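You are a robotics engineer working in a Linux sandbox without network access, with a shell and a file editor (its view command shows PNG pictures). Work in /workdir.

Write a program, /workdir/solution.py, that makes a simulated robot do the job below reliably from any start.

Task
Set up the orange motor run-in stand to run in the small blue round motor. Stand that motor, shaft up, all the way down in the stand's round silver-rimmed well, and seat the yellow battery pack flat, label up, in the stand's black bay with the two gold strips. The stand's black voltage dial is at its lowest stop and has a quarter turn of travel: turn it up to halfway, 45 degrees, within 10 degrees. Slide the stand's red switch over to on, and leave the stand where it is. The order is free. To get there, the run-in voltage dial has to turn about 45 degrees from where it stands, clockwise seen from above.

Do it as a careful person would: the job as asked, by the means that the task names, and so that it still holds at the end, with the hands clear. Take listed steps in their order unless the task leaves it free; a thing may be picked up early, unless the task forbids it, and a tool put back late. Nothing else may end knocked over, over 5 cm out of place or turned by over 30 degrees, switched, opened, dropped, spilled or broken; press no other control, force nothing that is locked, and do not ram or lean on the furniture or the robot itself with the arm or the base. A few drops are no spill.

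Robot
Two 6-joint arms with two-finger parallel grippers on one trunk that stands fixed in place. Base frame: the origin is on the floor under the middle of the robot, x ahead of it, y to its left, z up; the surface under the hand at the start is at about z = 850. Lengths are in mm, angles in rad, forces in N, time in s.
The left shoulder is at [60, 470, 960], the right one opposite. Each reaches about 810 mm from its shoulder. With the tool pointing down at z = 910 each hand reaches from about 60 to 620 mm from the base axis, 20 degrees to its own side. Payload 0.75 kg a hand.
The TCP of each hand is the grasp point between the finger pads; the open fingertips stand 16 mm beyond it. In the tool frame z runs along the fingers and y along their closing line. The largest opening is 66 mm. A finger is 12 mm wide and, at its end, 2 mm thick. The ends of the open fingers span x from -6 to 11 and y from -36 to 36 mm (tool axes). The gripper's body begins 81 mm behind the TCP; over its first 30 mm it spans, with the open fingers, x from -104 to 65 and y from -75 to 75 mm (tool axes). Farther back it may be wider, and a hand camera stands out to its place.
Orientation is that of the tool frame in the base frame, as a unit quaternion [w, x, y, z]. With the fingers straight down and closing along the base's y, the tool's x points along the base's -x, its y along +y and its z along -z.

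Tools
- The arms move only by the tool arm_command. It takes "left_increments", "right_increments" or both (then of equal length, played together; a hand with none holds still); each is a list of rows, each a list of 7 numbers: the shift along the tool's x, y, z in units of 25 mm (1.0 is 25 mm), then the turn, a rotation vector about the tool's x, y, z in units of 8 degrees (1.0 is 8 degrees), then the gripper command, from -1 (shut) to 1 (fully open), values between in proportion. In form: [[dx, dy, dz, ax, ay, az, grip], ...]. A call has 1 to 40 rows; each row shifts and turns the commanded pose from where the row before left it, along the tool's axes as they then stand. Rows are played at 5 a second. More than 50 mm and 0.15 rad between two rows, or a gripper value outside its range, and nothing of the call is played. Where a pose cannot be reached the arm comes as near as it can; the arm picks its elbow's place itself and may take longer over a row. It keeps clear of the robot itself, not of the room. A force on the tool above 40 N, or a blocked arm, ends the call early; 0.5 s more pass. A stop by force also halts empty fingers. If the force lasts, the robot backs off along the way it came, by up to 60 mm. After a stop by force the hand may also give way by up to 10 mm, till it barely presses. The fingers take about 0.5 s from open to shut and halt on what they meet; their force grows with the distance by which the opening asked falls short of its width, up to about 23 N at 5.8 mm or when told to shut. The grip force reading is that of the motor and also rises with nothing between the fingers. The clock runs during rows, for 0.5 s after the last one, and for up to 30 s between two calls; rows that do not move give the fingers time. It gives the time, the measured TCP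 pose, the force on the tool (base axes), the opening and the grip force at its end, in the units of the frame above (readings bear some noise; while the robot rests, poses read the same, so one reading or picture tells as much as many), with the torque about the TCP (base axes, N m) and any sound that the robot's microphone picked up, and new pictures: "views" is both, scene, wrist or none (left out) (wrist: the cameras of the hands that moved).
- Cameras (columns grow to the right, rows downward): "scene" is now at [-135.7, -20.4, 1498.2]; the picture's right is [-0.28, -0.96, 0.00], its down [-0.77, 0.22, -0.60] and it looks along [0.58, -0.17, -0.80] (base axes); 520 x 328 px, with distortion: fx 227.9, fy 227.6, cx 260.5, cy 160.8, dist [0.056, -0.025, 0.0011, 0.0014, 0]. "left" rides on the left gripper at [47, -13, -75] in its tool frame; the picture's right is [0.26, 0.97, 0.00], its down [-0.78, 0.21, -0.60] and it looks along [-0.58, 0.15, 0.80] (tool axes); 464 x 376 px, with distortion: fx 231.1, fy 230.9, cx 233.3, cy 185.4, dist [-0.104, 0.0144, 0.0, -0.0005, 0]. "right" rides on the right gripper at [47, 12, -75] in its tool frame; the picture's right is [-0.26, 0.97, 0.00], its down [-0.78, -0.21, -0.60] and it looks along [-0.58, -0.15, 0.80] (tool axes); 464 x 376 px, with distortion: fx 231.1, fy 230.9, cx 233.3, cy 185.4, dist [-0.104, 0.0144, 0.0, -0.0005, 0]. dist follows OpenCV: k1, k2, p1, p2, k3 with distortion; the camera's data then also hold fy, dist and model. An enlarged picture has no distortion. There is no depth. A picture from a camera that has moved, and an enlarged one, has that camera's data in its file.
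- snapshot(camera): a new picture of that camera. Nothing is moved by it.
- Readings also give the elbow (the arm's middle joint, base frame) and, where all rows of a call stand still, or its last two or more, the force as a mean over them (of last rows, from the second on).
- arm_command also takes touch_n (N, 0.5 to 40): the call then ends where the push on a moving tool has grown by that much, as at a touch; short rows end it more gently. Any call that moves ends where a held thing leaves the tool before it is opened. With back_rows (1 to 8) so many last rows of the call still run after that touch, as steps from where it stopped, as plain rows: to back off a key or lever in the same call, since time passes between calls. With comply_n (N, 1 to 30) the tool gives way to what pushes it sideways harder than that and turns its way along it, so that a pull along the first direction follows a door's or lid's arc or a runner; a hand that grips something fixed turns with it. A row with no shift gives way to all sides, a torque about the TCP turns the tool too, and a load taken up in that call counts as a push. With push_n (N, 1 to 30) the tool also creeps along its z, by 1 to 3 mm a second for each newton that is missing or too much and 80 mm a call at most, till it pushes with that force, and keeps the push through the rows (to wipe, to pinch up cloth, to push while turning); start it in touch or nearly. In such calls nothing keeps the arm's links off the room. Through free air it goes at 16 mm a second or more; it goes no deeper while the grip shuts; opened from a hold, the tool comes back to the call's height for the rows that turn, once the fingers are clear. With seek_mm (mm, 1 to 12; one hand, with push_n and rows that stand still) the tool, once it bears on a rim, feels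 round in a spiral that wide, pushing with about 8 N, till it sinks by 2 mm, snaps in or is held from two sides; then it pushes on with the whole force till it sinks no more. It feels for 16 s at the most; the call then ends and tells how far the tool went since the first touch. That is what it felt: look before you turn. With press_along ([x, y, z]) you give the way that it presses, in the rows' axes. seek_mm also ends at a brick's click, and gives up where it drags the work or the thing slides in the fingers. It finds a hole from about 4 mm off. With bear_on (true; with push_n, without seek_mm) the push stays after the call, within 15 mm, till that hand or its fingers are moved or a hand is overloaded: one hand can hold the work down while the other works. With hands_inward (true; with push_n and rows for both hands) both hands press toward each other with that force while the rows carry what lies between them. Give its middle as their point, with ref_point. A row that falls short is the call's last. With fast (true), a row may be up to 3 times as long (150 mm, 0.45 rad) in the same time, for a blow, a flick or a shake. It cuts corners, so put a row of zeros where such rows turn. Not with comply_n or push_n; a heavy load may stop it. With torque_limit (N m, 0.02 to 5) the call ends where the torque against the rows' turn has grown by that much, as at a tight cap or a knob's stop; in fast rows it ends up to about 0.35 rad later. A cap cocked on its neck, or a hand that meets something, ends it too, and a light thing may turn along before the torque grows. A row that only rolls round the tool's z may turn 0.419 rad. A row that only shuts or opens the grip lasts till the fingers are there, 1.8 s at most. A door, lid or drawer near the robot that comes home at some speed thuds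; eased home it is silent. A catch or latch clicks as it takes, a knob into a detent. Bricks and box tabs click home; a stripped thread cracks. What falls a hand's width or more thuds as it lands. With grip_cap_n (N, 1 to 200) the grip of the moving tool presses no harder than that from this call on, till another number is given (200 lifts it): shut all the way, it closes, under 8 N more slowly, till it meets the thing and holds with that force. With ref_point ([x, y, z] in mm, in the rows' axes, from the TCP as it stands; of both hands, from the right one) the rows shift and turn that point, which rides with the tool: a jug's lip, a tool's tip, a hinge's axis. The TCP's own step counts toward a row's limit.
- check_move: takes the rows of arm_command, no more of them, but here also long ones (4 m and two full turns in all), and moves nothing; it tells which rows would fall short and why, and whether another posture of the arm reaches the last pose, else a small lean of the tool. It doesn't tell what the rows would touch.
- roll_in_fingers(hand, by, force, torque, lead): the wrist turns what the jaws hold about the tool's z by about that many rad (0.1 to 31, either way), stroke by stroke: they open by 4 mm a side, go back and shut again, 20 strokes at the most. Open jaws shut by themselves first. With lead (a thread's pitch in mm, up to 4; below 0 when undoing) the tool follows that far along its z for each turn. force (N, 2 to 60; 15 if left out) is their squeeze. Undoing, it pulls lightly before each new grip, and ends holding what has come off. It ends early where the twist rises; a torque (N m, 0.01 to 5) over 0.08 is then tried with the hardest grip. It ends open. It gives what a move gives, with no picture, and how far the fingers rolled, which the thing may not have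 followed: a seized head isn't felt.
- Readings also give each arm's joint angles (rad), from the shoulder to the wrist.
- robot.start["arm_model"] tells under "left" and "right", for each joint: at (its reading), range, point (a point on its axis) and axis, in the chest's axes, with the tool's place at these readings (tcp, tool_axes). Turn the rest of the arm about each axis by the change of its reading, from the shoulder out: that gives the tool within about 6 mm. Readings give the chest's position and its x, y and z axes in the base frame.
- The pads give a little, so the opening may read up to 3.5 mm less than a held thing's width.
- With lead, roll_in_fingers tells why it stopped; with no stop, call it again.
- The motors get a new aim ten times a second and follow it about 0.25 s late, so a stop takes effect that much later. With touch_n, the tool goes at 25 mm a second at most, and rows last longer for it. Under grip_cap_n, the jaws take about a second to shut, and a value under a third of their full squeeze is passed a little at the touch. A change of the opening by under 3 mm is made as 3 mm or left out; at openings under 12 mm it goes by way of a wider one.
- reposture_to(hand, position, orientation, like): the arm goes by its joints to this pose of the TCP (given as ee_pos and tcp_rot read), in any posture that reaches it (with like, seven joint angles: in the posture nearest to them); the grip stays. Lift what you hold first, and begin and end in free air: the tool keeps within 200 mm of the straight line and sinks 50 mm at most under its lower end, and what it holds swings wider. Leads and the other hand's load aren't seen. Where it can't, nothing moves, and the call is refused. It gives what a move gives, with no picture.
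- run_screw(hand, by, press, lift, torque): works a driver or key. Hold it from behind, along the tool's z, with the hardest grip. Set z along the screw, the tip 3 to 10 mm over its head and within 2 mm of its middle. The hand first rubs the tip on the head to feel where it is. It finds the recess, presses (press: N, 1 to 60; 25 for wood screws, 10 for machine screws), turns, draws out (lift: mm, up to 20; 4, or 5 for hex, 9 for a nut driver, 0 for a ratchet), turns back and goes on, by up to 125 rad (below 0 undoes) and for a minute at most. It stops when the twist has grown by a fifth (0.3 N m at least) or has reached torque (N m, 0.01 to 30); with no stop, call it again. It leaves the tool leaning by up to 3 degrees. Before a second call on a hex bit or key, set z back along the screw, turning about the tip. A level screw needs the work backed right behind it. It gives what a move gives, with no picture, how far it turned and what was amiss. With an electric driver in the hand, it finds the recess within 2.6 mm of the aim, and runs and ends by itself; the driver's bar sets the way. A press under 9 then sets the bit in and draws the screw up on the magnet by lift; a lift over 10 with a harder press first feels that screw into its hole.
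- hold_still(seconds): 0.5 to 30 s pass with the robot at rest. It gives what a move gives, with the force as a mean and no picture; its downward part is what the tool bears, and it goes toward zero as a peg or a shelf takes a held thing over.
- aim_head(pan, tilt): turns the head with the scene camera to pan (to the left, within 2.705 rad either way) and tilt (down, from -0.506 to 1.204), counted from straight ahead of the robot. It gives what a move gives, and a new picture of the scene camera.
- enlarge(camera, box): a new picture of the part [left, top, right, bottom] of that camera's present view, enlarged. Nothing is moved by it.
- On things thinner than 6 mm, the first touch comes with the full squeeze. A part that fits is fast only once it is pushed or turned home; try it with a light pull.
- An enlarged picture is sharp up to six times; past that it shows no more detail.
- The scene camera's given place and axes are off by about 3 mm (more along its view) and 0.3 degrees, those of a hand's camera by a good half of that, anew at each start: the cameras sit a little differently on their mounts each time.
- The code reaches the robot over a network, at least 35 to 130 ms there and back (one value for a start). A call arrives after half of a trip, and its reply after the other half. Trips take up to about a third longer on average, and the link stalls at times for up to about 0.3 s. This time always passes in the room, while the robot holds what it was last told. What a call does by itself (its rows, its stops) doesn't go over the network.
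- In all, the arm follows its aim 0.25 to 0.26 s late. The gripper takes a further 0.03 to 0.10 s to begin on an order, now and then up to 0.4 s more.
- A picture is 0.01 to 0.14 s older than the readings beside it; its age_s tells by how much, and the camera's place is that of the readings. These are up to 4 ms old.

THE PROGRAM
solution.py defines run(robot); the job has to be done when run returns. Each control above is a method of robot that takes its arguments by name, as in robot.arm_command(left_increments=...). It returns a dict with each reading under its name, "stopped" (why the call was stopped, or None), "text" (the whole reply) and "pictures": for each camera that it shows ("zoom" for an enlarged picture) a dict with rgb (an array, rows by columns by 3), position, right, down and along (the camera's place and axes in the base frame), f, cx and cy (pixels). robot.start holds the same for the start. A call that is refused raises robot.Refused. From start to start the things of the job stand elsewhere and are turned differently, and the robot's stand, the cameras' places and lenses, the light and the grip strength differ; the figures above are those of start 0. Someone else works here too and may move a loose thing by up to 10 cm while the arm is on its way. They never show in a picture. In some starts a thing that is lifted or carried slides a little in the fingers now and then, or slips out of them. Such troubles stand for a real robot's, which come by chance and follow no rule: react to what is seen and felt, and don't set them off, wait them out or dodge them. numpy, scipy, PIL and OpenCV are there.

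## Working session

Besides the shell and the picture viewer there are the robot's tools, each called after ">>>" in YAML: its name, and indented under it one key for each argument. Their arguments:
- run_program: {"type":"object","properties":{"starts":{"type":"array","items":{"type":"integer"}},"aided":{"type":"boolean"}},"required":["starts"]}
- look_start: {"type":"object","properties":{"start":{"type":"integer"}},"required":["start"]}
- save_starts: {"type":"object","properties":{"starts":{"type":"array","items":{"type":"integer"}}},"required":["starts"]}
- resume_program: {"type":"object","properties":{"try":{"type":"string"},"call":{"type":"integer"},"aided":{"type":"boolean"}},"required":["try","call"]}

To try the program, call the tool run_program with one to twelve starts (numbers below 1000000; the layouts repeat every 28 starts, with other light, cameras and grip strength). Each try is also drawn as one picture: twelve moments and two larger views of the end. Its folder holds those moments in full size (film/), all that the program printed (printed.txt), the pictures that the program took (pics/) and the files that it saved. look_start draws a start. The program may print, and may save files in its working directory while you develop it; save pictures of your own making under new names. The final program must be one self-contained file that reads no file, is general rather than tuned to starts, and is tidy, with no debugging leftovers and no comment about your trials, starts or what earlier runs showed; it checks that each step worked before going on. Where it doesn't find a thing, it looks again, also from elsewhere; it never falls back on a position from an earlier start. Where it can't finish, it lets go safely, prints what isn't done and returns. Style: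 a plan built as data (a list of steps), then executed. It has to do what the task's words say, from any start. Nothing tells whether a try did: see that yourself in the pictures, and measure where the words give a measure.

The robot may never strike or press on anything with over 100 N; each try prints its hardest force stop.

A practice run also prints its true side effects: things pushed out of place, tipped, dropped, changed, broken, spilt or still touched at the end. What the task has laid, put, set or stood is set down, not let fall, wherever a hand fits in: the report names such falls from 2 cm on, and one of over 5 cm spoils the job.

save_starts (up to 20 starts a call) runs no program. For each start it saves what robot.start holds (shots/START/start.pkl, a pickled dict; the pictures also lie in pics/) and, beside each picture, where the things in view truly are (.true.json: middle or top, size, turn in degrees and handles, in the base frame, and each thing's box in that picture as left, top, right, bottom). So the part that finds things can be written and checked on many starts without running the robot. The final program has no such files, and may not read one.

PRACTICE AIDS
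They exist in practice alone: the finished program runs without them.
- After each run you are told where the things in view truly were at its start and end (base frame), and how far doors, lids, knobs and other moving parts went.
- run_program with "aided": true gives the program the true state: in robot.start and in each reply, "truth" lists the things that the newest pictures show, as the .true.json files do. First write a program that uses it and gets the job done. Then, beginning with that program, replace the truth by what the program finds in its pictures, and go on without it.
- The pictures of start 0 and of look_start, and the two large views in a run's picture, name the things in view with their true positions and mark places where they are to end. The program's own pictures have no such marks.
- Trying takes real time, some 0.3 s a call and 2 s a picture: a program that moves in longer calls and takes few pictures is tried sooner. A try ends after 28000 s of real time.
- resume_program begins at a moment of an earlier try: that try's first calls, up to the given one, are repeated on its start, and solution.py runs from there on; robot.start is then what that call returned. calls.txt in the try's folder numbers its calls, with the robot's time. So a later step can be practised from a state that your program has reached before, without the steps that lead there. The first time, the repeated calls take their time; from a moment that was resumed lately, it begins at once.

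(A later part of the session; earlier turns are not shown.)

```bash
cd /workdir && cat src/c_arm.py src/z_dev.py sm.py
```

```text
# ---------------------------------------------------------------- cameras and arms

class Camera:
    """`view` is its latest picture, and `stand` the stand's pose as this camera last saw it.

    `DOUBT` is how far a resting pose may be off as it sees it, given as `fit` takes it.
    """
    DOUBT = (10, 0.05, 0.05, 15)

    def __init__(self, robot, name):
        self.robot, self.name = robot, name
        self.view = self.stand = None

    def blind(self):
        return []

    def look(self, reply=None):
        reply = reply or self.robot.snapshot(camera=self.name)
        self.view = View(reply["pictures"][self.name], blind=self.blind())
        return self.view

    def close_up(self, point, half, thing=None):
        """An enlarged view of what lies within `half` mm of a point. A part may be hidden by the walls of its seat."""
        size = self.view.size
        part = np.clip(2 * half * self.view.scale(point) / size[1], 1 / 6, 1) * size
        corner = np.clip(self.view.project(point) - part / 2, 0, size - part)
        reply = self.robot.enlarge(camera=self.name, box=np.round(np.r_[corner, corner + part]).astype(int).tolist())
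        view = View(reply["pictures"]["zoom"], self.view.gains, self.blind())
        if isinstance(thing, Part) and self.stand is not None:
            view.blind += near_walls(view, apply(self.stand, thing.seat_rim))
        return view


def fingers_at(heading, lean):
    """The tool with its finger pads round the origin. It leans towards the heading, the camera trailing."""
    return turn("z", heading) @ turn("y", 180 - lean) @ shift(z=-11)


def opening_for(width):
    return min(width + 26, Arm.WIDEST)


def clearance(tool, opening, shut, obstacles):
    """How far the closing fingers and the gripper's body are from a cloud of points; 0 if they touch the table."""
    corners = np.vstack([box(0, 0, 6, opening / 2 + 2, 16), box(-19.5, 0, 84.5, 75, -75, -111)])
    if apply(tool, corners)[:, 2].min() < TABLE + 2:
        return 0.0
    x, y, z = apply(inv(tool), obstacles).T
    back, aside = 16 - z, np.abs(y)
    fingers = np.max([-back, np.abs(x) - 6 - 0.2 * back, shut / 2 - aside, aside - opening / 2 - 2 - 0.33 * back], 0)
    body = np.max([z + 75, np.abs(x + 19.5) - 84.5, aside - 75], 0) - 6
    return min(fingers.min(), body.min())


class Arm(Camera):
    """One arm with its gripper and camera.

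    Its joints are soft and stop short of their aim, on one side or the other of a band of play.
    The aim is therefore kept apart from the tool's pose, and is set ahead by that slack.
    """
    DOUBT = (10, 3, 2, 15)
    JOINTS = [0, 1, 3, 4, 5, 6]
    PLAY = np.array([0.004, 0.034, 0.011, 0.004, 0.006, 0.005])
    WIDEST = 66.0

    def __init__(self, robot, side):
        super().__init__(robot, side)
        model = robot.start["arm_model"][side]
        chest = pose(np.transpose(robot.start["chest axes"]), robot.start["chest position"])
        self.at, self.range, points, axes = (np.array(model[key], float)[self.JOINTS]
                                             for key in ("at", "range", "point", "axis"))
        self.points = apply(chest, points)
        self.axes = axes @ chest[:3, :3].T / norm(axes, axis=1)[:, None]
        self.home = chest @ pose(Rotation.from_matrix(np.transpose(model["tool_axes"])).as_matrix(), model["tcp"])
        self.wrist = apply(inv(self.home), self.points[4])
        self.read(robot.start)
        self.aim, self.most_slack, self.opening = self.tool, self.PLAY / 2, self.WIDEST
        self.parked, self.load = False, None

    def read(self, reply):
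        w, x, y, z = reply[f"{self.name}_tcp_rot"]
        self.tool = pose(Rotation.from_quat([x, y, z, w]).as_matrix(), reply[f"{self.name}_ee_pos"])
        self.width = reply[f"{self.name}_gripper_width"]

    def blind(self):
        half = self.width / 2
        finger = np.vstack([box(1, half + 1, 7, 2, 17), box(0, half + 12, 18, 13, -45)])
        return [apply(self.tool, finger * [1, side, 1]) for side in (-1, 1)]

    def forward(self, joints):
        T = np.eye(4)
        for axis, point, angle in zip(self.axes, self.points, joints - self.at):
            rotation = about(axis, angle)
            T = T @ pose(rotation, point - rotation @ point)
        return T @ self.home

    def joints(self, T):
        """The joint angles for a tool pose, with the elbow and the wrist bent as they are at the start."""
        a, shoulder, elbow = self.axes, self.points[1], self.points[2]
        upper, fore, reach = shoulder - elbow, self.points[4] - elbow, apply(T, self.wrist) - shoulder
        bend = np.arccos(np.clip((upper @ upper + fore @ fore - reach @ reach) / (2 * norm(upper) * norm(fore)), -1, 1))
        q = np.zeros(6)
        q[2] = np.copysign(bend, angle_about(a[2], upper, fore)) - angle_about(a[2], upper, fore)
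        q[0] = angle_about(a[0], fore - upper, reach)
        q[1] = angle_about(a[1], about(a[2], q[2]) @ fore - upper, about(a[0], -q[0]) @ reach)
        rest = (about(a[0], q[0]) @ about(a[1], q[1]) @ about(a[2], q[2])).T @ T[:3, :3]
        along, across = self.home[:3, 2], self.home[:3, 0]
        pitch = angle_about(a[4], a[3], along)
        q[4] = np.copysign(angle_between(a[3], rest[:, 2]), pitch) - pitch
        q[3] = angle_about(a[3], about(a[4], q[4]) @ along, rest[:, 2])
        q[5] = angle_about(a[5], across, (about(a[3], q[3]) @ about(a[4], q[4])).T @ rest[:, 0])
        return (q + self.at + np.pi) % (2 * np.pi) - np.pi

    def strain(self, T):
        """0 for a tool pose that is easy for this arm, infinite for one that it can't take with room to spare."""
        reach = norm(apply(T, self.wrist) - self.points[1])
        if not 200 < reach < 585:
            return np.inf
        q = self.joints(T)
        room = min((q - self.range[:, 0]).min(), (self.range[:, 1] - q).min(), abs(q[4]) - 0.2)
        return np.inf if room < 0.15 else (max(reach - 500, 0) / 60) ** 2 + (max(0.4 - room, 0) / 0.25) ** 2

    def play(self, rows, **options):
        grip = self.opening / self.WIDEST * 2 - 1
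        rows = [[*map(float, row), grip] for row in rows]
        self.parked = False
        for first in range(0, len(rows), 40):
            reply = self.robot.arm_command(**{f"{self.name}_increments": rows[first:first + 40]}, **options)
            self.read(reply)
            if reply["stopped"]:
                self.aim, self.most_slack = self.tool, self.PLAY / 2
                raise Trouble(f"the {self.name} arm was stopped: {reply['stopped']}")

    def follow(self, path, pace):
        """Moves the tool along path(0..1), by about `pace` mm a row."""
        samples = [path(share) for share in np.linspace(0, 1, 13)]
        strides = np.array([apart(A, B) for A, B in zip(samples, samples[1:])])
        count = max(1, int(np.ceil(12 * (strides / [pace, min(4.5, pace / 3)]).max())))
        start = joints = self.joints(self.tool)
        slack, rows = self.joints(self.aim) - joints, []
        for share in np.arange(1, count + 1) / count:
            way = self.joints(path(share)) - joints
            joints = joints + way
            slack += (self.most_slack - self.PLAY * (way < 0) - slack) * np.clip(np.abs(way) / 0.002, 0, 1)
            aim = self.forward(joints + slack)
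            stride, self.aim = inv(self.aim) @ aim, aim
            rows.append(np.r_[stride[:3, 3] / 25, np.degrees(rotation_vector(stride)) / 8])
        self.play(rows + [np.zeros(6)])
        slack = self.joints(self.aim) - self.joints(self.tool)
        moved = np.abs(self.joints(self.tool) - start) > 0.002
        self.most_slack = np.where(moved & (np.abs(way) > 0.0005), slack + self.PLAY * (way < 0),
                                   np.clip(self.most_slack, slack, slack + self.PLAY))

    def move(self, target, pace=8.0):
        start = self.tool
        self.follow(lambda share: between(start, target, share), pace)

    def travel(self, target, height):
        """Rises to a height, swings over to above the target evenly in all joints, and comes down to it."""
        def raised(T):
            return shift(z=max(0, TABLE + height - T[2, 3])) @ T

        def path(share):
            T = self.forward(self.joints(start) * (1 - share) + self.joints(end) * share)
            T[2, 3] = start[2, 3] * (1 - share) + end[2, 3] * share
            return T

        if self.tool[2, 3] < TABLE + height - 5:
            self.move(raised(self.tool), 12)
        start, end = self.tool, raised(target)
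        self.follow(path, 28)
        if end[2, 3] > target[2, 3] + 5:
            self.move(target, 12)

    def grip(self, opening, force=200):
        self.opening = float(np.clip(opening, 0, self.WIDEST))
        self.play([np.zeros(6)] * 4, grip_cap_n=force)

    def open_up(self, by=26):
        """Lets go. Fingertips that are wedged between the thing and a wall are eased and drawn out first."""
        for _ in range(4):
            held = self.width
            self.grip(max(self.opening, held + by))
            if self.width > min(held + by / 2, self.opening - 2.5):
                self.load = None
                return
            self.grip(held - 1)
            self.move(shift(z=6) @ self.tool, 3)
        raise Trouble(f"the {self.name} fingers don't open")

    def lower(self, most):
        """Lowers the tool in short strokes till it no longer follows, by `most` mm at most."""
        for _ in range(int(most / 3) + 1):
            before = self.tool[2, 3]
            self.move(shift(z=-3) @ self.tool, 3)
            if before - self.tool[2, 3] < 1.3:
                break

    def park(self):
        if not self.parked:
            x, y, _ = self.points[1]
            self.travel(shift(x + 170, y * 0.85, TABLE + 240) @ fingers_at(-30 * np.sign(y), 0), 125)
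            self.parked = True


# ======== development only
import pickle as _pk, os as _os, time as _time
np.set_printoptions(precision=1, suppress=True, linewidth=200)
_LOG = []; _N = [0]; _last = {}; _F = [None]
def _p(*a):
    print(*a, file=_F[0], flush=True)
def heading(T): return np.degrees(np.arctan2(T[1, 0], T[0, 0]))
def _d(T):
    return f"{T[:3,3]} rv{np.degrees(rotation_vector(T))}"
class _Robot:
    def __init__(s, r): s._r = r; s.start = r.start; s.Refused = r.Refused; s.n = 0
    def __getattr__(s, k):
        def f(**kw):
            s.n += 1; _N[0] = s.n
            r = getattr(s._r, k)(**kw); _last['r'] = {**_last.get('r', {}), **r}
            if r.get('stopped'): _p(f"[{s.n}] STOPPED", r['stopped'])
            for line in r['text'].split('\n'):
                if 'sound' in line or 'hear' in line or 'short' in line: _p(f"[{s.n}] TEXT", line)
            return r
        return f
_vinit = View.__init__
def _vi(s, picture, gains=None, blind=()):
    _vinit(s, picture, gains, blind); s.picture = picture; s.n = _N[0]
View.__init__ = _vi
def _rec(kind, view, **kw):
    pic = dict(view.picture); pic['rgb'] = cv2.imencode('.png', pic['rgb'])[1]
    _LOG.append(dict(kind=kind, n=view.n, picture=pic, gains=view.gains, blind=list(view.blind), truth=_last['r'].get('truth'), **kw))
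_shares = []
def _closely(th):
    old = th.closely
    def f(*a):
        T, sh = old(*a); _shares.append(round(sh, 2)); return T, sh
    th.closely = f
for _th in (STAND, MOTOR, PACK): _closely(_th)
_track = track
def track(view, thing, guess, loose):
    _shares.clear(); T = None
    try:
        T = _track(view, thing, guess, loose); return T
    finally:
        _rec('track', view, thing=thing.name, guess=guess, loose=loose, T=T)
        _p(f"[{view.n}]   track {thing.name[:7]}", _shares if len(_shares) < 4 else f"max {max(_shares)} of {len(_shares)}", 'FAIL' if T is None else f"{T[:3,3]} tilt {tilt(T):.1f} hd {heading(T):.1f} d {T[:3,3]-guess[:3,3]}")
_recog = recognise
def recognise(view, thing, *a):
    s, T = _recog(view, thing, *a); _rec('recognise', view, thing=thing.name, T=T, score=s, args=a)
    _p(f"[{view.n}]   recognise {thing.name} {s:.2f} {T[:3,3]} tilt {tilt(T):.0f} hd {heading(T):.0f}"); return Sighting(s, T)
_follow = Arm.follow
def _fo(s, path, pace):
    A = s.tool; B = path(1.0); _follow(s, path, pace); r = _last['r']
    _p(f"[{_N[0]}] t{r['t']:.0f} {s.name[0]} move {B[:3,3]-A[:3,3]} {apart(A,B)[1]:.1f}deg err {s.tool[:3,3]-B[:3,3]} {apart(s.tool,B)[1]:.1f}deg F {np.array(r[s.name+'_force']).round()} w {s.width}")
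    _LOG.append(dict(kind='move', n=_N[0], side=s.name, q0=s.joints(A), want=s.joints(B), q=s.joints(s.tool), aim=s.joints(s.aim), tool=s.tool, force=r[s.name+'_force']))
Arm.follow = _fo
def _wrap(cls, name, show):
    old = getattr(cls, name)
    def f(s, *a, **k):
        out = old(s, *a, **k); _p(f"[{_N[0]}] {name}", show(s, out, *a)); return out
    setattr(cls, name, f)
def _hd(T): return f"hd {heading(T @ turn('z', -90)) + 0:.0f}" if 0 else f"hd {np.degrees(np.arctan2(-T[0,1], T[1,1])):.0f} lean {np.degrees(np.arctan2(-T[2,0], -T[2,2])):.0f}"
_wrap(Arm, 'grip', lambda s, o, *a: f"{a} w {s.width} f {_last['r'][s.name+'_grip_force']} F {_last['r'][s.name+'_force']}")
_wrap(Job, 'offset', lambda s, o, *a: _d(o) + " in hand " + str(inv(a[0].load[1].grasp)[:3,3]))
_wrap(Job, 'pointer', lambda s, o, *a: round(o, 1))
_wrap(Job, 'slider', lambda s, o, *a: round(o, 1))
_wrap(Planner, 'next_carry', lambda s, o, th, T: f"{o.cost:.1f} {o.hold.arm.name} {_hd(T @ o.hold.grasp)} -> {o.goal[:3,3]} {_hd(o.goal @ o.hold.grasp)} w {o.hold.width:.0f}")
_wrap(Planner, 'hold_on_stand', lambda s, o, *a: f"{o.cost:.1f} {o.arm.name} {_hd(s.stand @ o.grasp)}")
_see = Job.see
def _se(s, camera, thing, guess, loose):
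    T = _see(s, camera, thing, guess, loose); _LOG[-1]['stand'] = camera.stand; _LOG[-1]['tool'] = getattr(camera, 'tool', None)
    if loose[0] == 1.5: _p("    seated?", camera.name, _d(inv(camera.stand @ thing.seat) @ T))
    return T
Job.see = _se
_run = run; _print = print
def print(*a, **k):
    _print(*a, **k)
    if 'file' not in k: _print(f"[{_N[0]}] !!!", *a, file=_F[0], flush=True)
def run(robot):
    _F[0] = open('dev.txt', 'w'); t0 = _time.process_time()
    try: _run(_Robot(robot))
    finally:
        _print('calls', _N[0], 't', _last['r']['t'], 'cpu', round(_time.process_time() - t0)); _pk.dump(_LOG, open('log.pkl', 'wb'))
import sys,glob,re,pickle,numpy as np
for run in sorted(sum([glob.glob('runs/'+g+'*') for g in sys.argv[1:]],[])):
    t=open(run+'/dev.txt').read().split('\n')
    sh={}
    for l in t:
        m=re.search(r'track (\w+) (?:\[([^\]]*)\]|max ([\d.]+))',l)
        if m: sh.setdefault(m[1][:3],[]).append(max(map(float,(m[2] or m[3]).replace('np.float64','').replace('(','').replace(')','').split(','))))
    rec={}
    for l in t:
        m=re.search(r'recognise (\w+)\D* ([\d.]+)',l)
        if m: rec.setdefault(m[1][0],[]).append(m[2][2:])
    offs=[];cur=[]
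    for l in t:
        m=re.search(r'offset \[([^\]]*)\]',l)
        if m: cur.append([float(x) for x in m[1].split()])
        elif ' grip ' in l and cur: offs.append('%d:%.1f,%.1f,%.1f'%(len(cur),*cur[-1])); cur=[]
    print(run[5:],'min',{k:min(v) for k,v in sh.items()},' '.join(k+':'+','.join(v) for k,v in rec.items()),'| ins',*offs)
    for l in t:
        if ('!!!' in l and 'Done' not in l) or 'STOPPED' in l or ('TEXT' in l and 'click' not in l): print('     ',l[:170])
```

```bash
cd /workdir && cut -c1-170 runs/013_start13/dev.txt | grep -v track | sed -n 30,110p; echo; echo ==== 6; cut -c1-170 runs/013_start6/dev.txt | grep -v track | sed -n 1,90p
```

```text
[52] grip (59.8,) w 59.8 f 0.0 F [-1.0, 2.8, -7.9]
[53] t52 l move [-33.5  -0.6  61.5] 0.0deg err [0.7 0.1 0.5] 0.4deg F [ 4. -5. -6.] w 59.8
    seated? left [-1.6 -2.5  0.7] rv[-0.3  0.5  2.2]
[56] t53 l move [0.  0.  6.2] 0.0deg err [ 0.   0.7 -1.3] 0.2deg F [ 0.  1. -9.] w 59.8
[57] t57 l move [-197.9  346.6  127.3] 42.0deg err [-4.2  1.4  5.7] 2.2deg F [ 9. -6.  7.] w 59.8
[61]   recognise motor 0.93 [ 350.  -287.4  850. ] tilt 0 hd 80
[61] next_carry 1.1 right hd 5 lean 30 -> [467.2 -46.  876. ] hd 15 lean 30 w 24
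[62] t64 r move [  81.   109.6 -156.7] 38.8deg err [-1.7  3.2 -4. ] 0.6deg F [ 1. -0.  8.] w 50.0
[64]   recognise motor 0.94 [ 357.2 -302.4  850.2] tilt 5 hd 86
[67] t66 r move [ 25.9 -13.2 -25.2] 7.7deg err [-0.6 -0.6 -0.5] 0.5deg F [-1.  1.  6.] w 50.0
[70] t68 r move [  8.6   0.7 -18.4] 0.0deg err [-0.6  2.1  0.4] 0.6deg F [-0.  3.  6.] w 50.0
[73] t70 r move [ 6.3 -0.9 -9.6] 0.0deg err [-0.7 -0.3 -0.7] 0.3deg F [-3. -0.  6.] w 50.0
[76] t72 r move [ 3.   1.1 -3.8] 0.0deg err [ 0.8 -0.1 -0.2] 0.2deg F [-9. -5.  3.] w 50.0
[79] grip (0,) w 23.4 f 32.5 F [-4.4, -5.6, 1.8]
[80] STOPPED stopped in row 6 (right hand): the held thing left the tool; the commanded pose is now the measured one
[80] !!! Trouble before the motor stands in the well: the right arm was stopped: stopped in row 6 (right hand): the held thing left the tool; the commanded pose is now th
[81] grip (26.0,) w 26.0 f 0.0 F [1.7, 2.3, 3.2]
[82] t79 r move [ 0.  0. 57.] 0.0deg err [-1.1 -0.6 -0.9] 0.2deg F [  1.  -0. -10.] w 26.0
[83] t83 r move [-122.   -99.3  126.9] 35.1deg err [-0.9 -0.4  1.5] 0.8deg F [ 1.  3. -7.] w 26.0
[85]   recognise stand 0.81 [447.6   2.3 850. ] tilt 0 hd -90
[89]   recognise motor 0.93 [ 351.5 -286.3  850. ] tilt 0 hd 81
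[89] next_carry 1.1 right hd -9 lean 30 -> [467.3 -45.8 876. ] hd -0 lean 30 w 24
[90] t91 r move [  82.3  119.6 -156.9] 48.6deg err [-0.1  0.2 -4.2] 1.1deg F [ 2. -0.  7.] w 50.0
[92]   recognise motor 0.95 [ 358.8 -300.8  851.5] tilt 4 hd 87
[95] t94 r move [ 24.2 -13.7 -23.7] 6.6deg err [-0.2  1.2  1.2] 0.6deg F [-1.  1.  7.] w 50.0
[98] t96 r move [  8.7  -3.6 -19.5] 0.0deg err [ 0.5  0.6 -1.3] 0.3deg F [-0.  3.  7.] w 50.0
[101] t98 r move [ 5.  -0.3 -8.5] 0.0deg err [ 0.1 -0.6 -0.4] 0.1deg F [0. 3. 6.] w 50.0
[104] t99 r move [ 2.5  0.3 -3.9] 0.0deg err [-0.1 -0.  -0.4] 0.4deg F [-4. -2.  3.] w 50.0
[107] grip (0,) w 23.3 f 32.8 F [-3.7, -2.7, 1.0]
[108] t103 r move [ 0.  0. 30.] 0.0deg err [-0.5 -1.1  2.5] 0.2deg F [ 4.  3. -8.] w 23.2
[111] t105 r move [ 0.   0.  27.4] 0.0deg err [ 0.6 -0.6 -0.2] 0.4deg F [ 2. -1. -9.] w 23.2
[112] t108 r move [108.4 252.3  20.8] 6.0deg err [-1.2  0.8 -9.2] 1.2deg F [-13. -19.  -5.] w 23.2
[114] offset [10.6  7.8 46.7] rv[ 0.9 -4.1 -4.7] in hand [12.6 -0.6 32.6]
[115] t111 r move [ 8.  -8.5 -7. ] 6.3deg err [-0.4  0.4 -1.1] 0.3deg F [3. 6. 6.] w 23.2
[117] offset [ 0.6 -0.2 38.5] rv[-0.1 -0.1 -0.3] in hand [12.8 -0.7 32.8]
[118] t113 r move [-0.2 -1.3 -7.5] 0.0deg err [ 0.2 -0.3  1.5] 0.3deg F [3. 6. 5.] w 23.2
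[120] offset [-0.9 -0.1 32.4] rv[-0.1  0.  -0. ] in hand [12.9 -0.5 32.9]
[121] t114 r move [-0.2  0.2 -7.4] 0.0deg err [ 0.2 -0.4  1.4] 0.3deg F [2. 3. 6.] w 23.2
[123] offset [-1.2 -0.3 26.3] rv[-0.2 -0.2 -0.1] in hand [12.9 -0.8 32.8]
[124] t116 r move [-0.4  0.6 -6.4] 0.0deg err [ 0.5 -0.7  0. ] 0.1deg F [2. 4. 4.] w 23.2
[126] offset [-1.3 -0.2 19.8] rv[-0.3 -0.2 -0.3] in hand [13.1 -0.6 32.9]
[127] t117 r move [-0.4  1.1 -2.4] 0.0deg err [ 0.1 -1.2 -1. ] 0.3deg F [-5. -7.  4.] w 23.2
[129] offset [-1.6 -0.1 16.7] rv[-0.2 -0.1 -0.4] in hand [12.5 -0.7 32.9]
[130] t120 r move [-0.1  3.6 22.1] 0.0deg err [ 0.1 -0.  -4.4] 0.3deg F [-1. -3. -8.] w 23.2
[132] offset [ 2.   0.  34.5] rv[ 0.   0.2 -0.3] in hand [12.8 -0.8 32.8]
[133] t122 r move [ 0.2 -2.3 -3.4] 0.0deg err [-1.2  1.4 -2.4] 0.5deg F [14. 22. -1.] w 23.2
[135] offset [ 1.   1.1 29.1] rv[0.1 0.2 0.1] in hand [12.4 -0.8 32.7]
[136] t123 r move [ 1.2 -1.3 -4. ] 0.0deg err [ 0.3 -0.7  3. ] 0.4deg F [-10. -12.  -4.] w 23.2
[138] offset [-1.  -0.3 27.7] rv[-0.   0.2 -0.2] in hand [12.6 -0.6 32.7]
[139] t125 r move [-0.4  0.3 -7.7] 0.0deg err [0.4 0.3 2.2] 0.2deg F [-2. -2.  3.] w 23.2
[141] offset [-0.2 -0.4 21.7] rv[ 0.1  0.1 -0.2] in hand [12.7 -0.5 33.1]
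[142] t127 r move [-0.4 -0.7 -9.7] 0.0deg err [0.1 0.7 1.4] 0.3deg F [2. 3. 6.] w 23.2
[144] offset [-0.2 -0.  13.4] rv[ 0.2 -0.2 -0.3] in hand [12.9 -0.5 32.9]
[145] t129 r move [ -0.1  -0.9 -12.4] 0.0deg err [-0.5  0.1  0.1] 0.1deg F [0. 4. 7.] w 23.2
[147] offset [-1.1  0.2  1.3] rv[ 0.  -0.3 -0.1] in hand [12.3 -0.6 32.9]
[148] grip (28.2,) w 28.2 f 0.2 F [2.3, 5.7, 7.2]
[149] t132 r move [0. 0. 6.] 0.0deg err [ 0.2 -0.2 -3.5] 0.2deg F [-1. -1. -8.] w 28.1
[150] grip (54.1,) w 54.1 f 0.0 F [0.1, -0.1, -7.8]
[151] t137 r move [-34.8   2.5  60.7] 0.0deg err [ 0.6 -1.3  0.5] 0.1deg F [ 0. -2. -8.] w 54.1
    seated? right [ 0.9 -0.  -0.1] rv[0.  0.  0.6]
[153] hold_on_stand 3.0 right hd 45 lean 30
[154] t141 r move [-41.1  22.7 -17.1] 40.4deg err [ 0.5 -0.   2.7] 0.3deg F [10. 17.  2.] w 44.2
[156] pointer 135.0
[157] t143 r move [ 17.9   2.1 -36.5] 7.4deg err [-0.5  0.6  1.5] 0.2deg F [ -9. -13.  -1.] w 44.2
[159] t145 r move [  6.2   6.7 -18.7] 0.0deg err [ 0.  -1.  -0.4] 0.4deg F [-10. -13.   0.] w 44.2
[161] t146 r move [ 3.5  5.8 -9.1] 0.0deg err [ 0.6 -0.9 -0.3] 0.3deg F [ -8. -14.   2.] w 44.2
[163] t148 r move [ 1.5  2.9 -3.8] 0.0deg err [0.8 0.9 0.7] 0.4deg F [-3. -6.  3.] w 44.2
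[165] grip (0, 14) w 21.7 f 12.5 F [-3.4, -6.8, 4.1]
[166] t155 r move [-0.8  2.7 -0.2] 45.0deg err [0.9 0.9 3.9] 0.4deg F [ -9. -19.   3.] w 21.7
[167] grip (47.7,) w 47.8 f 0.2 F [-2.7, -5.9, 1.9]
[168] t159 r move [-36.9   1.5  59.5] 0.0deg err [-1.  -0.3 -8.1] 0.9deg F [ 0. -2. -8.] w 47.8
[170] pointer 91.8
[172] pointer 92.0
[172] hold_on_stand 1.3 left hd -0 lean 30
[173] t162 r move [ 0.   0.  27.9] 0.0deg err [-0.5 -0.1 -0.4] 0.0deg F [ 0. -1. -8.] w 47.8
[174] t166 r move [-154.7 -391.7  126.4] 39.3deg err [-1.1 -0.   6.3] 2.6deg F [8. 6. 6.] w 47.8
[175] t171 l move [ 153.  -359.1 -151. ] 40.6deg err [ -2.4  -3.7 -13.8] 1.6deg F [-8. 17.  0.] w 35.8
[177] slider -0.4
[178] t173 l move [ 23.    2.2 -18.6] 2.8deg err [-1.7 -0.8 -0.1] 0.3deg F [-6.  9.  3.] w 35.8
[180] t175 l move [ 11.8   0.7 -16.5] 0.0deg err [-0.8  1.4 -1.4] 0.4deg F [-11.  16.   1.] w 35.8
[182] t176 l move [ 6.9 -1.2 -7.9] 0.0deg err [0.1 0.5 0.4] 0.0deg F [-10.  15.   2.] w 35.8

==== 6
[1] t4 l move [-47.8 316.4  -5.7] 29.9deg err [-1.4  2.   0.7] 1.2deg F [ 9. -5.  8.] w 66.0
[2] t7 r move [ -39.2 -292.3   -6.2] 30.0deg err [-0.2 -1.6  1.4] 0.9deg F [10.  6.  7.] w 66.0
[4]   recognise stand 0.88 [446.  -47.2 850. ] tilt 0 hd -90
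[8]   recognise battery pack 0.63 [419.6 204.3 850. ] tilt 0 hd -62
[9]   recognise battery pack 0.30 [403.8  -6.6 876. ] tilt 0 hd -0
[10]   recognise battery pack 0.29 [403.8  -6.5 876. ] tilt 0 hd 0
[10] next_carry 2.8 left hd 28 lean 30 -> [460.2   2.7 878. ] hd -0 lean 30 w 30
[11] t16 l move [ 154.9 -215.8 -156.7] 63.9deg err [-5.3 -4.7 -5.9] 1.2deg F [-8. 12.  0.] w 55.9
[12] t17 l move [ 5.4  4.6 -4.5] 1.2deg err [ 0.2 -2.7  0.3] 0.4deg F [ 10. -16.  -2.] w 55.9
[14]   recognise battery pack 0.69 [424.7 200.2 847.9] tilt 1 hd -64
[17] t21 l move [ 19.3   6.5 -31.2] 2.2deg err [0.5 0.2 1.8] 0.4deg F [ 1. -4.  6.] w 55.9
[20] t22 l move [  7.9   4.6 -18.7] 0.0deg err [-0.6 -0.2 -0.4] 0.4deg F [ 2. -3.  6.] w 55.9
[23] t24 l move [ 4.9  2.5 -8.5] 0.0deg err [ 0.3  0.1 -1.2] 0.0deg F [ 2. -2.  6.] w 55.9
[26] t26 l move [ 1.4  0.9 -3.1] 0.0deg err [-0.1  0.2 -0.2] 0.1deg F [ 2. -3.  6.] w 55.9
[29] grip (0,) w 28.9 f 27.8 F [0.3, -0.5, 5.0]
[30] t30 l move [ 0.  0. 30.] 0.0deg err [-0.1  0.7 -2.9] 0.6deg F [ -1.   1. -10.] w 28.9
[33] t32 l move [ 0.   0.  44.9] 0.0deg err [ 0.1  0.8 -0.5] 0.2deg F [ -1.   2. -11.] w 28.9
[34] t34 l move [  37.  -196.2    5.5] 25.0deg err [-0.4  2.2  1.2] 0.5deg F [-17.  26.  -4.] w 28.9
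[36] offset [-8.5 -3.3 47.9] rv[0.  0.8 3.5] in hand [ 6.9 -0.3 23.1]
[37] t36 l move [  3.1  -7.8 -16. ] 3.6deg err [ 2.2 -1.3  1.7] 0.9deg F [ 4. -6.  7.] w 28.9
[39] offset [ 1.9  2.  33.7] rv[ 0.5 -1.3 -0.9] in hand [ 7.  -1.3 22.8]
[40] t38 l move [-1.7  1.5 -9.6] 1.6deg err [-0.5 -0.5 -2.3] 0.6deg F [-18.  29.  -5.] w 28.9
[42] offset [ 0.4 -0.8 22.5] rv[-0.1  0.3 -0.5] in hand [ 7.1 -1.3 22.2]
[43] t40 l move [ 0.8  0.4 -4.5] 0.0deg err [-0.9 -0.3 -1.9] 0.3deg F [  5. -10.   6.] w 28.9
[45] offset [ 0.5 -0.7 15.8] rv[-0.2  0.2 -0.5] in hand [ 7.  -1.4 22.6]
[46] t41 l move [ 0.7  0.5 -2.8] 0.0deg err [-0.6  0.2 -1.6] 0.2deg F [  5. -11.   6.] w 28.9
[48] offset [-0.6 -0.4 11.3] rv[-0.2  0.3 -0.6] in hand [ 7.  -1.  22.7]
[49] t42 l move [ 0.4 -0.6 -6.4] 0.0deg err [0.9 0.3 4.7] 0.4deg F [-0. -1.  4.] w 28.9
[51] offset [-0.1  1.1  9.5] rv[-0.1 -0.  -0.5] in hand [ 7.  -1.2 22.9]
[52] t45 l move [-1.2 -0.3 22.5] 0.0deg err [ 1.2  1.1 -3.2] 0.6deg F [-4.  8. -9.] w 28.9
[54] offset [-0.7  0.6 29. ] rv[-0.5  0.4 -0.4] in hand [ 7.1 -1.3 22.4]
[55] t46 l move [-0.6 -0.6 -5. ] 0.0deg err [-0.3 -0.7  2.2] 0.2deg F [ 3. -4.  4.] w 28.9
[57] offset [ 0.3 -0.3 26.2] rv[-0.1  0.3 -0.4] in hand [ 7.1 -1.2 22.4]
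[58] t48 l move [ 0.3  0.3 -8.2] 0.0deg err [-0.9 -0.5  0.1] 0.3deg F [  5. -10.   5.] w 28.9
[60] offset [ 0.4 -0.8 18.2] rv[-0.2  0.2 -0.5] in hand [ 7.2 -1.1 22.5]
[61] t50 l move [ 0.8  0.5 -5.2] 0.0deg err [0.5 0.6 0.2] 0.1deg F [  5. -10.   6.] w 28.9
[63] offset [-0.4  0.6 12.9] rv[-0.3  0.2 -0.4] in hand [ 7.1 -1.2 22.8]
[64] t51 l move [-0.6 -0.3 -7.9] 0.0deg err [ 0.9 -0.3  3.3] 0.5deg F [ 4. -5.  7.] w 28.9
[66] offset [0.1 1.1 8.5] rv[-0.  -0.1 -0.2] in hand [ 7.1 -1.2 22.6]
[67] t53 l move [-1.2 -0.1 23.5] 0.0deg err [-0.9  1.3 -8.9] 1.1deg F [ -1.   2. -10.] w 28.9
[69] offset [-1.  -1.3 23. ] rv[-0.5  0.8 -0.4] in hand [ 6.8 -1.2 22.8]
[70] t55 l move [ 1.3 -1.  -5. ] 0.0deg err [-0.  -0.5  7.2] 0.8deg F [-10.  16.  -1.] w 28.9
[72] offset [ 0.7  0.3 25.5] rv[ 0.  -0.1 -0.7] in hand [ 6.8 -1.4 22.1]
[73] t57 l move [ -0.3   0.8 -12.5] 0.0deg err [ 0.4 -0.8  2.9] 0.2deg F [-0. -0.  4.] w 28.9
[75] offset [ 0.3  0.4 15.1] rv[-0.   0.  -0.6] in hand [ 7.5 -1.  23.2]
[76] t58 l move [ -0.3   0.4 -10.1] 0.0deg err [ 0.  -0.1 -1.2] 0.2deg F [ 4. -6.  6.] w 28.9
[78] offset [ 0.2 -0.5  4.3] rv[-0.3 -0.1 -0.5] in hand [ 7.7 -1.1 22.4]
[79] grip (33.9,) w 29.5 f 0.0 F [1.8, -4.0, 0.6]
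[80] grip (27.9,) w 29.2 f 7.7 F [3.5, -6.2, 1.5]
[81] t69 l move [0. 0. 6.] 0.0deg err [ 0.  -0.2 -0.3] 0.2deg F [ 1. -2. -3.] w 29.4
[82] grip (34.4,) w 34.4 f 0.1 F [9.5, -14.2, -0.8]
[83] t71 l move [0. 0. 6.] 0.0deg err [-0.3  1.2 -5.2] 0.4deg F [-3.  5. -9.] w 34.4
[84] grip (60.4,) w 60.4 f 0.1 F [-3.3, 6.4, -7.7]
[85] t76 l move [-35.   -1.2  60.6] 0.0deg err [ 0.  -0.4 -2.1] 0.3deg F [ 3. -4. -8.] w 60.4
    seated? left [-1.1  1.  -1.6] rv[ 0.4 -1.1  0.8]
[88] t81 l move [-192.7  402.5  125.7] 41.0deg err [-2.9  1.7  5. ] 2.0deg F [ 9. -6.  8.] w 60.4
[93]   recognise motor 0.91 [ 441.  -171.4  850. ] tilt 0 hd -68
[93] next_carry 0.4 right hd 22 lean 25 -> [465.8 -95.3 876. ] hd -0 lean 25 w 24
[94] t87 r move [ 179.3  216.7 -153.5] 25.3deg err [-5.5  4.4 -7.2] 1.4deg F [-10. -10.  -0.] w 49.9
[96]   recognise motor 0.95 [ 447.8 -171.7  851. ] tilt 1 hd -68
[99] t89 r move [ 24.4   1.  -22.7] 2.2deg err [-2.1 -0.2 -1.1] 0.5deg F [-12.  -9.   1.] w 49.9
[102] t91 r move [  9.3   4.4 -17.2] 0.0deg err [-0.3  0.9  0.5] 0.1deg F [-12. -10.   1.] w 49.9
[105] t92 r move [  4.4   1.2 -10.5] 0.0deg err [0.2 0.1 0.9] 0.0deg F [-12.  -9.   2.] w 49.9
[108] t94 r move [ 1.3  0.8 -5.6] 0.0deg err [0.7 0.6 0.3] 0.3deg F [-6. -4.  3.] w 49.9
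[111] grip (0,) w 23.7 f 28.7 F [-4.8, -4.6, 4.5]
[112] t98 r move [ 0.  0. 30.] 0.0deg err [ 0.7 -1.5 -4.2] 0.7deg F [ -0.  -1. -11.] w 23.7
[115] t99 r move [ 0.   0.  32.7] 0.0deg err [-0.1  0.   0.1] 0.2deg F [  0.   0. -10.] w 23.7
[116] t101 r move [19.3 75.8 22.6] 22.4deg err [ 1.  -0.4  1.9] 0.4deg F [-14. -18.  -6.] w 23.7
[118] offset [ 3.3 -4.4 55.5] rv[-1.6  0.5  0.6] in hand [12.3  1.3 34.2]
[119] t103 r move [  4.    3.5 -16.4] 1.8deg err [0.1 1.1 0.7] 0.5deg F [3. 2. 6.] w 23.7
[121] offset [-0.6  0.8 40.3] rv[ 0.5 -0.2 -0.2] in hand [12.2  0.9 33.8]
[122] t105 r move [-0.6 -0.6 -9.3] 0.0deg err [ 0.1 -0.1  0.1] 0.1deg F [3. 3. 6.] w 23.7
[124] offset [-0.1  0.6 31.2] rv[ 0.7 -0.2 -0.2] in hand [12.2  1.4 34. ]
[125] t107 r move [-0.4 -0.1 -6.3] 0.0deg err [-0.3 -0.4 -0. ] 0.1deg F [2. 3. 6.] w 23.7
[127] offset [ 0.8 -0.2 24.9] rv[ 0.7 -0.3 -0.3] in hand [12.3  1.2 33.9]
[128] t108 r move [ 0.4  0.8 -4.9] 0.0deg err [ 0.1 -0.1  0.3] 0.1deg F [1. 4. 6.] w 23.7
[130] offset [ 0.1  0.4 20.3] rv[ 0.7 -0.2 -0.2] in hand [12.2  1.1 34.1]
[131] t110 r move [-0.1  0.1 -8.3] 0.0deg err [ 0.1 -0.  -0.2] 0.0deg F [2. 3. 6.] w 23.7
[133] offset [ 0.2  0.1 11.9] rv[ 0.7 -0.2 -0.3] in hand [12.3  1.  33.8]
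[134] t112 r move [  0.3   0.2 -11.7] 0.0deg err [0.  0.2 0.8] 0.2deg F [2. 3. 5.] w 23.7
[136] offset [-0.   0.4  0.9] rv[ 0.4 -0.4 -0.4] in hand [12.7  1.  34. ]
[137] grip (28.7,) w 28.6 f 0.1 F [-2.0, -1.9, -0.8]
[138] t115 r move [0. 0. 6.] 0.0deg err [-1.  -0.1 -3.2] 0.6deg F [-2. -2. -8.] w 28.6
[139] grip (54.6,) w 54.8 f 0.1 F [-1.9, -1.2, -7.8]
[140] t120 r move [-31.5   0.2  62.5] 0.0deg err [ 0.6 -0.6 -0.1] 0.4deg F [ 3.  1. -8.] w 54.8
    seated? right [-0.2  0.7 -0.4] rv[-0.  -0.1 -0.3]
[142] hold_on_stand 1.7 right hd 30 lean 30
[143] t123 r move [-50.6  21.5 -21.9] 31.1deg err [ 0.5 -0.4  2.5] 0.4deg F [10. 15. -0.] w 43.6
[145] pointer 134.1
[146] t125 r move [ 17.4  11.6 -30.6] 0.0deg err [-0.3 -0.6 -0.1] 0.4deg F [-10. -12.   1.] w 43.6
```

```bash
cd /workdir && cut -c1-170 runs/013_start8/dev.txt | grep -v track | sed -n 40,140p; ls runs/013_start13
```

```text
[72] t66 r move [ 12.8  -1.3 -31.7] 3.6deg err [1.1 0.  0.5] 0.5deg F [0. 3. 7.] w 50.0
[75] t68 r move [  6.7   0.7 -18.4] 0.0deg err [ 0.7 -1.2  0. ] 0.3deg F [1. 2. 8.] w 50.0
[78] t69 r move [ 3.6  1.8 -9.9] 0.0deg err [-0.8  0.5  0.2] 0.1deg F [1. 3. 7.] w 50.0
[81] t71 r move [ 2.7 -0.4 -5.1] 0.0deg err [-0.8 -0.3 -0. ] 0.1deg F [-0.  3.  6.] w 50.0
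[84] grip (0,) w 23.5 f 29.7 F [-2.6, -3.2, 5.9]
[85] t74 r move [ 0.  0. 30.] 0.0deg err [-1.3 -1.  -1.2] 0.5deg F [ -1.  -2. -11.] w 23.5
[88] t76 r move [ 0.   0.  33.8] 0.0deg err [-1.2 -0.9  0.6] 0.1deg F [  0.  -2. -11.] w 23.5
[89] t78 r move [101.3  89.2  21.7] 14.8deg err [ 1.   0.6 -5.3] 0.5deg F [-13. -16.  -6.] w 23.5
[91] offset [-0.3  0.2 55. ] rv[ 1.1 -2.7  1. ] in hand [ 7.7  0.4 34.9]
[92] t81 r move [  0.2  -1.3 -16. ] 3.1deg err [1.9 1.8 1.4] 0.4deg F [13. 18.  0.] w 23.5
[94] offset [-2.4  0.8 39.4] rv[-0.2  0.4 -0. ] in hand [ 8.3  0.3 34.8]
[95] t83 r move [-1.  -2.1 -8.4] 0.0deg err [ 0.3 -1.4 -0.6] 0.3deg F [12. 16.  1.] w 23.6
[97] offset [ 0.9  0.4 30.4] rv[0.  0.2 0.1] in hand [ 7.8  0.4 34.9]
[98] t84 r move [-0.5  1.1 -5.4] 0.0deg err [0.9 0.1 1.9] 0.2deg F [3. 4. 6.] w 23.5
[100] offset [-0.5  0.5 27.1] rv[0.1 0.3 0. ] in hand [ 7.9  0.4 35.1]
[101] t86 r move [-0.6 -0.2 -7.1] 0.0deg err [-1.4  0.5 -0.1] 0.1deg F [3. 5. 6.] w 23.5
[103] offset [-0.9 -1.3 19.7] rv[0.  0.2 0.2] in hand [ 7.7  0.3 35.1]
[104] t87 r move [ 1.2 -0.9 -2.3] 0.0deg err [-1.   1.   0.2] 0.2deg F [2. 6. 6.] w 23.5
[106] offset [-0.8 -1.2 17.6] rv[0.1 0.2 0.3] in hand [ 8.1 -0.1 35.1]
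[107] t90 r move [ 1.6 -1.7 21.3] 0.0deg err [-0.7 -1.5 -4.1] 0.4deg F [-2. -1. -9.] w 23.5
[109] offset [ 2.7  0.2 34.9] rv[-0.3  0.   0.1] in hand [ 7.6  0.6 34.9]
[110] t92 r move [-0.2  2.9 -3.7] 0.0deg err [1.  0.9 2.8] 0.3deg F [-11. -16.  -4.] w 23.5
[112] offset [-1.4  0.5 34.1] rv[-0.2  0.3  0. ] in hand [ 7.9  0.6 34.6]
[113] t94 r move [-0.6 -1.  -9.1] 0.0deg err [-0.2  0.9  1.2] 0.2deg F [3. 4. 7.] w 23.5
[115] offset [-1.3 -0.5 26.2] rv[-0.2  0.4  0.1] in hand [ 7.7  0.3 34.7]
[116] t95 r move [ 0.4 -1.1 -6.3] 0.0deg err [-0.1  0.   0.3] 0.2deg F [1. 3. 6.] w 23.5
[118] offset [-0.5 -0.4 20.2] rv[-0.2  0.3  0.3] in hand [ 8.3  0.4 34.7]
[119] t97 r move [ 0.2 -0.1 -8.3] 0.0deg err [0.1 0.  0.3] 0.1deg F [3. 4. 6.] w 23.5
[121] offset [-0.4 -0.1 11.8] rv[-0.2  0.4  0.3] in hand [ 8.4  0.3 35. ]
[122] t99 r move [ -0.1   0.  -11.5] 0.0deg err [-0.1 -0.7  0.5] 0.1deg F [2. 5. 9.] w 23.6
[124] offset [ 0.  -0.   0.8] rv[0.1 0.3 0.4] in hand [ 7.7  0.5 35.3]
[125] grip (28.6,) w 28.8 f 0.1 F [3.4, 6.3, 10.6]
[126] t102 r move [0. 0. 6.] 0.0deg err [-1.1 -1.4 -4. ] 0.6deg F [ -2.  -2. -10.] w 28.6
[127] grip (54.6,) w 54.6 f 0.0 F [5.3, 7.7, -3.7]
[128] t107 r move [-23.1  -2.9  66. ] 0.0deg err [-0.7 -0.6  1.2] 0.5deg F [  0.  -2. -10.] w 54.6
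    seated? right [-1.3 -0.  -0.5] rv[-0.3  0.1  0.5]
[130] hold_on_stand 1.2 right hd 30 lean 25
[131] t110 r move [-50.   33.5 -18.3] 30.6deg err [1.8 2.  2.9] 0.5deg F [10. 17.  2.] w 43.6
[133] pointer 134.9
[134] t112 r move [ 12.1   4.7 -37. ] 2.9deg err [ 0.5 -0.8 -0. ] 0.4deg F [-0.  4.  5.] w 43.6
[136] t114 r move [  8.3   4.  -17.6] 0.0deg err [-0.7 -1.3 -1.2] 0.6deg F [ -9. -14.  -0.] w 43.6
[138] t116 r move [ 5.1  2.7 -8.7] 0.0deg err [-0.4  0.1 -0.7] 0.2deg F [-10. -15.   1.] w 43.6
[140] t117 r move [ 2.6  0.8 -3.9] 0.0deg err [ 0.3 -0.3 -0. ] 0.2deg F [-10. -14.  -0.] w 43.6
[142] grip (0, 14) w 21.5 f 11.8 F [-8.4, -13.0, -1.2]
[143] t124 r move [-0.4  1.9  0.1] 44.9deg err [-1.7  0.  -3.4] 0.5deg F [-10. -21.   0.] w 21.5
[144] grip (47.5,) w 47.5 f 0.1 F [-6.8, -15.5, -1.7]
[145] t128 r move [-26.8   6.2  64.4] 0.0deg err [ 0.6  0.6 -0.3] 0.3deg F [-1. -3. -9.] w 47.5
[147] pointer 88.8
[149] pointer 89.2
[149] hold_on_stand 1.5 right hd 0 lean 30
[150] t131 r move [-17.8  37.6  -2.6] 18.0deg err [ 0.1 -0.1  4.5] 0.5deg F [0. 0. 5.] w 35.5
[152] slider -0.2
[153] t134 r move [ 17.8  -2.1 -41.8] 2.7deg err [1.2 0.8 0.6] 0.5deg F [2. 5. 6.] w 35.5
[155] t136 r move [  9.7  -2.  -17. ] 0.0deg err [-0.6 -0.7  0.7] 0.3deg F [0. 4. 6.] w 35.5
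[157] t137 r move [ 6.7 -0.  -9.8] 0.0deg err [-0.2 -0.9 -0.7] 0.3deg F [ -7. -13.   2.] w 35.5
[159] t138 r move [ 3.2  0.4 -3.4] 0.0deg err [-0.9  0.6  0.7] 0.2deg F [ -9. -17.   4.] w 35.3
[161] grip (0, 14) w 7.2 f 16.2 F [-4.1, -7.5, 2.5]
[162] grip (33.2,) w 33.2 f 0.1 F [-2.1, -2.3, 4.4]
[163] t146 r move [-33.1  -1.8  61.6] 0.0deg err [ 0.7 -0.3 -5.4] 0.6deg F [ -0.  -3. -10.] w 33.2
[165] slider 6.2
[166] t148 r move [ 11.6   0.  -26.5] 0.0deg err [0.4 1.2 4.4] 0.7deg F [2. 5. 7.] w 33.2
[168] t150 r move [ 10.4  -2.2 -21.9] 0.0deg err [ 0.  -0.1 -0.4] 0.1deg F [1. 6. 6.] w 33.2
[170] t152 r move [ 6.1 -0.9 -8.8] 0.0deg err [-0. -1. -0.] 0.2deg F [0. 2. 5.] w 33.2
[172] t153 r move [ 2.8  0.7 -3.9] 0.0deg err [-0.3  0.2  0.8] 0.4deg F [ -6. -12.   2.] w 33.2
[174] TEXT heard: click
[174] grip (0, 14) w 7.0 f 23.2 F [-2.5, -1.8, 4.6]
[175] grip (33.0,) w 33.0 f 0.7 F [-2.7, -1.4, 4.4]
[176] t161 r move [-33.6  -1.9  61.4] 0.0deg err [-0.8 -0.4 -4. ] 0.4deg F [-0. -3. -8.] w 33.0
[178] slider 7.8
[180] slider 7.8
[181] t163 r move [ 0.   0.  27.9] 0.0deg err [-0.7  0.5 -0.6] 0.3deg F [-1. -3. -9.] w 33.0
[182] t168 r move [ -99.  -384.5  126.6] 41.8deg err [-4.5 -0.7  5.9] 2.2deg F [8. 5. 8.] w 33.0
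[184]   recognise stand 0.86 [395.1 -48.2 850. ] tilt 0 hd -89
    seated? scene [-0.1 -0.2 -2.5] rv[-0.3  2.3  2.1]
    seated? scene [-0.8  0.2 -2.3] rv[-1.6 -1.2 -0.3]
[187] pointer 89.4
[188] slider 8.4
[188] !!! Done: the battery pack lies in the bay.
[188] !!! Done: the motor stands in the well.
[188] !!! Done: the dial is at halfway.
[188] !!! Done: the switch is on.
calls.txt
dev.txt
film
film.png
log.pkl
pics
printed.txt
solution.py
```

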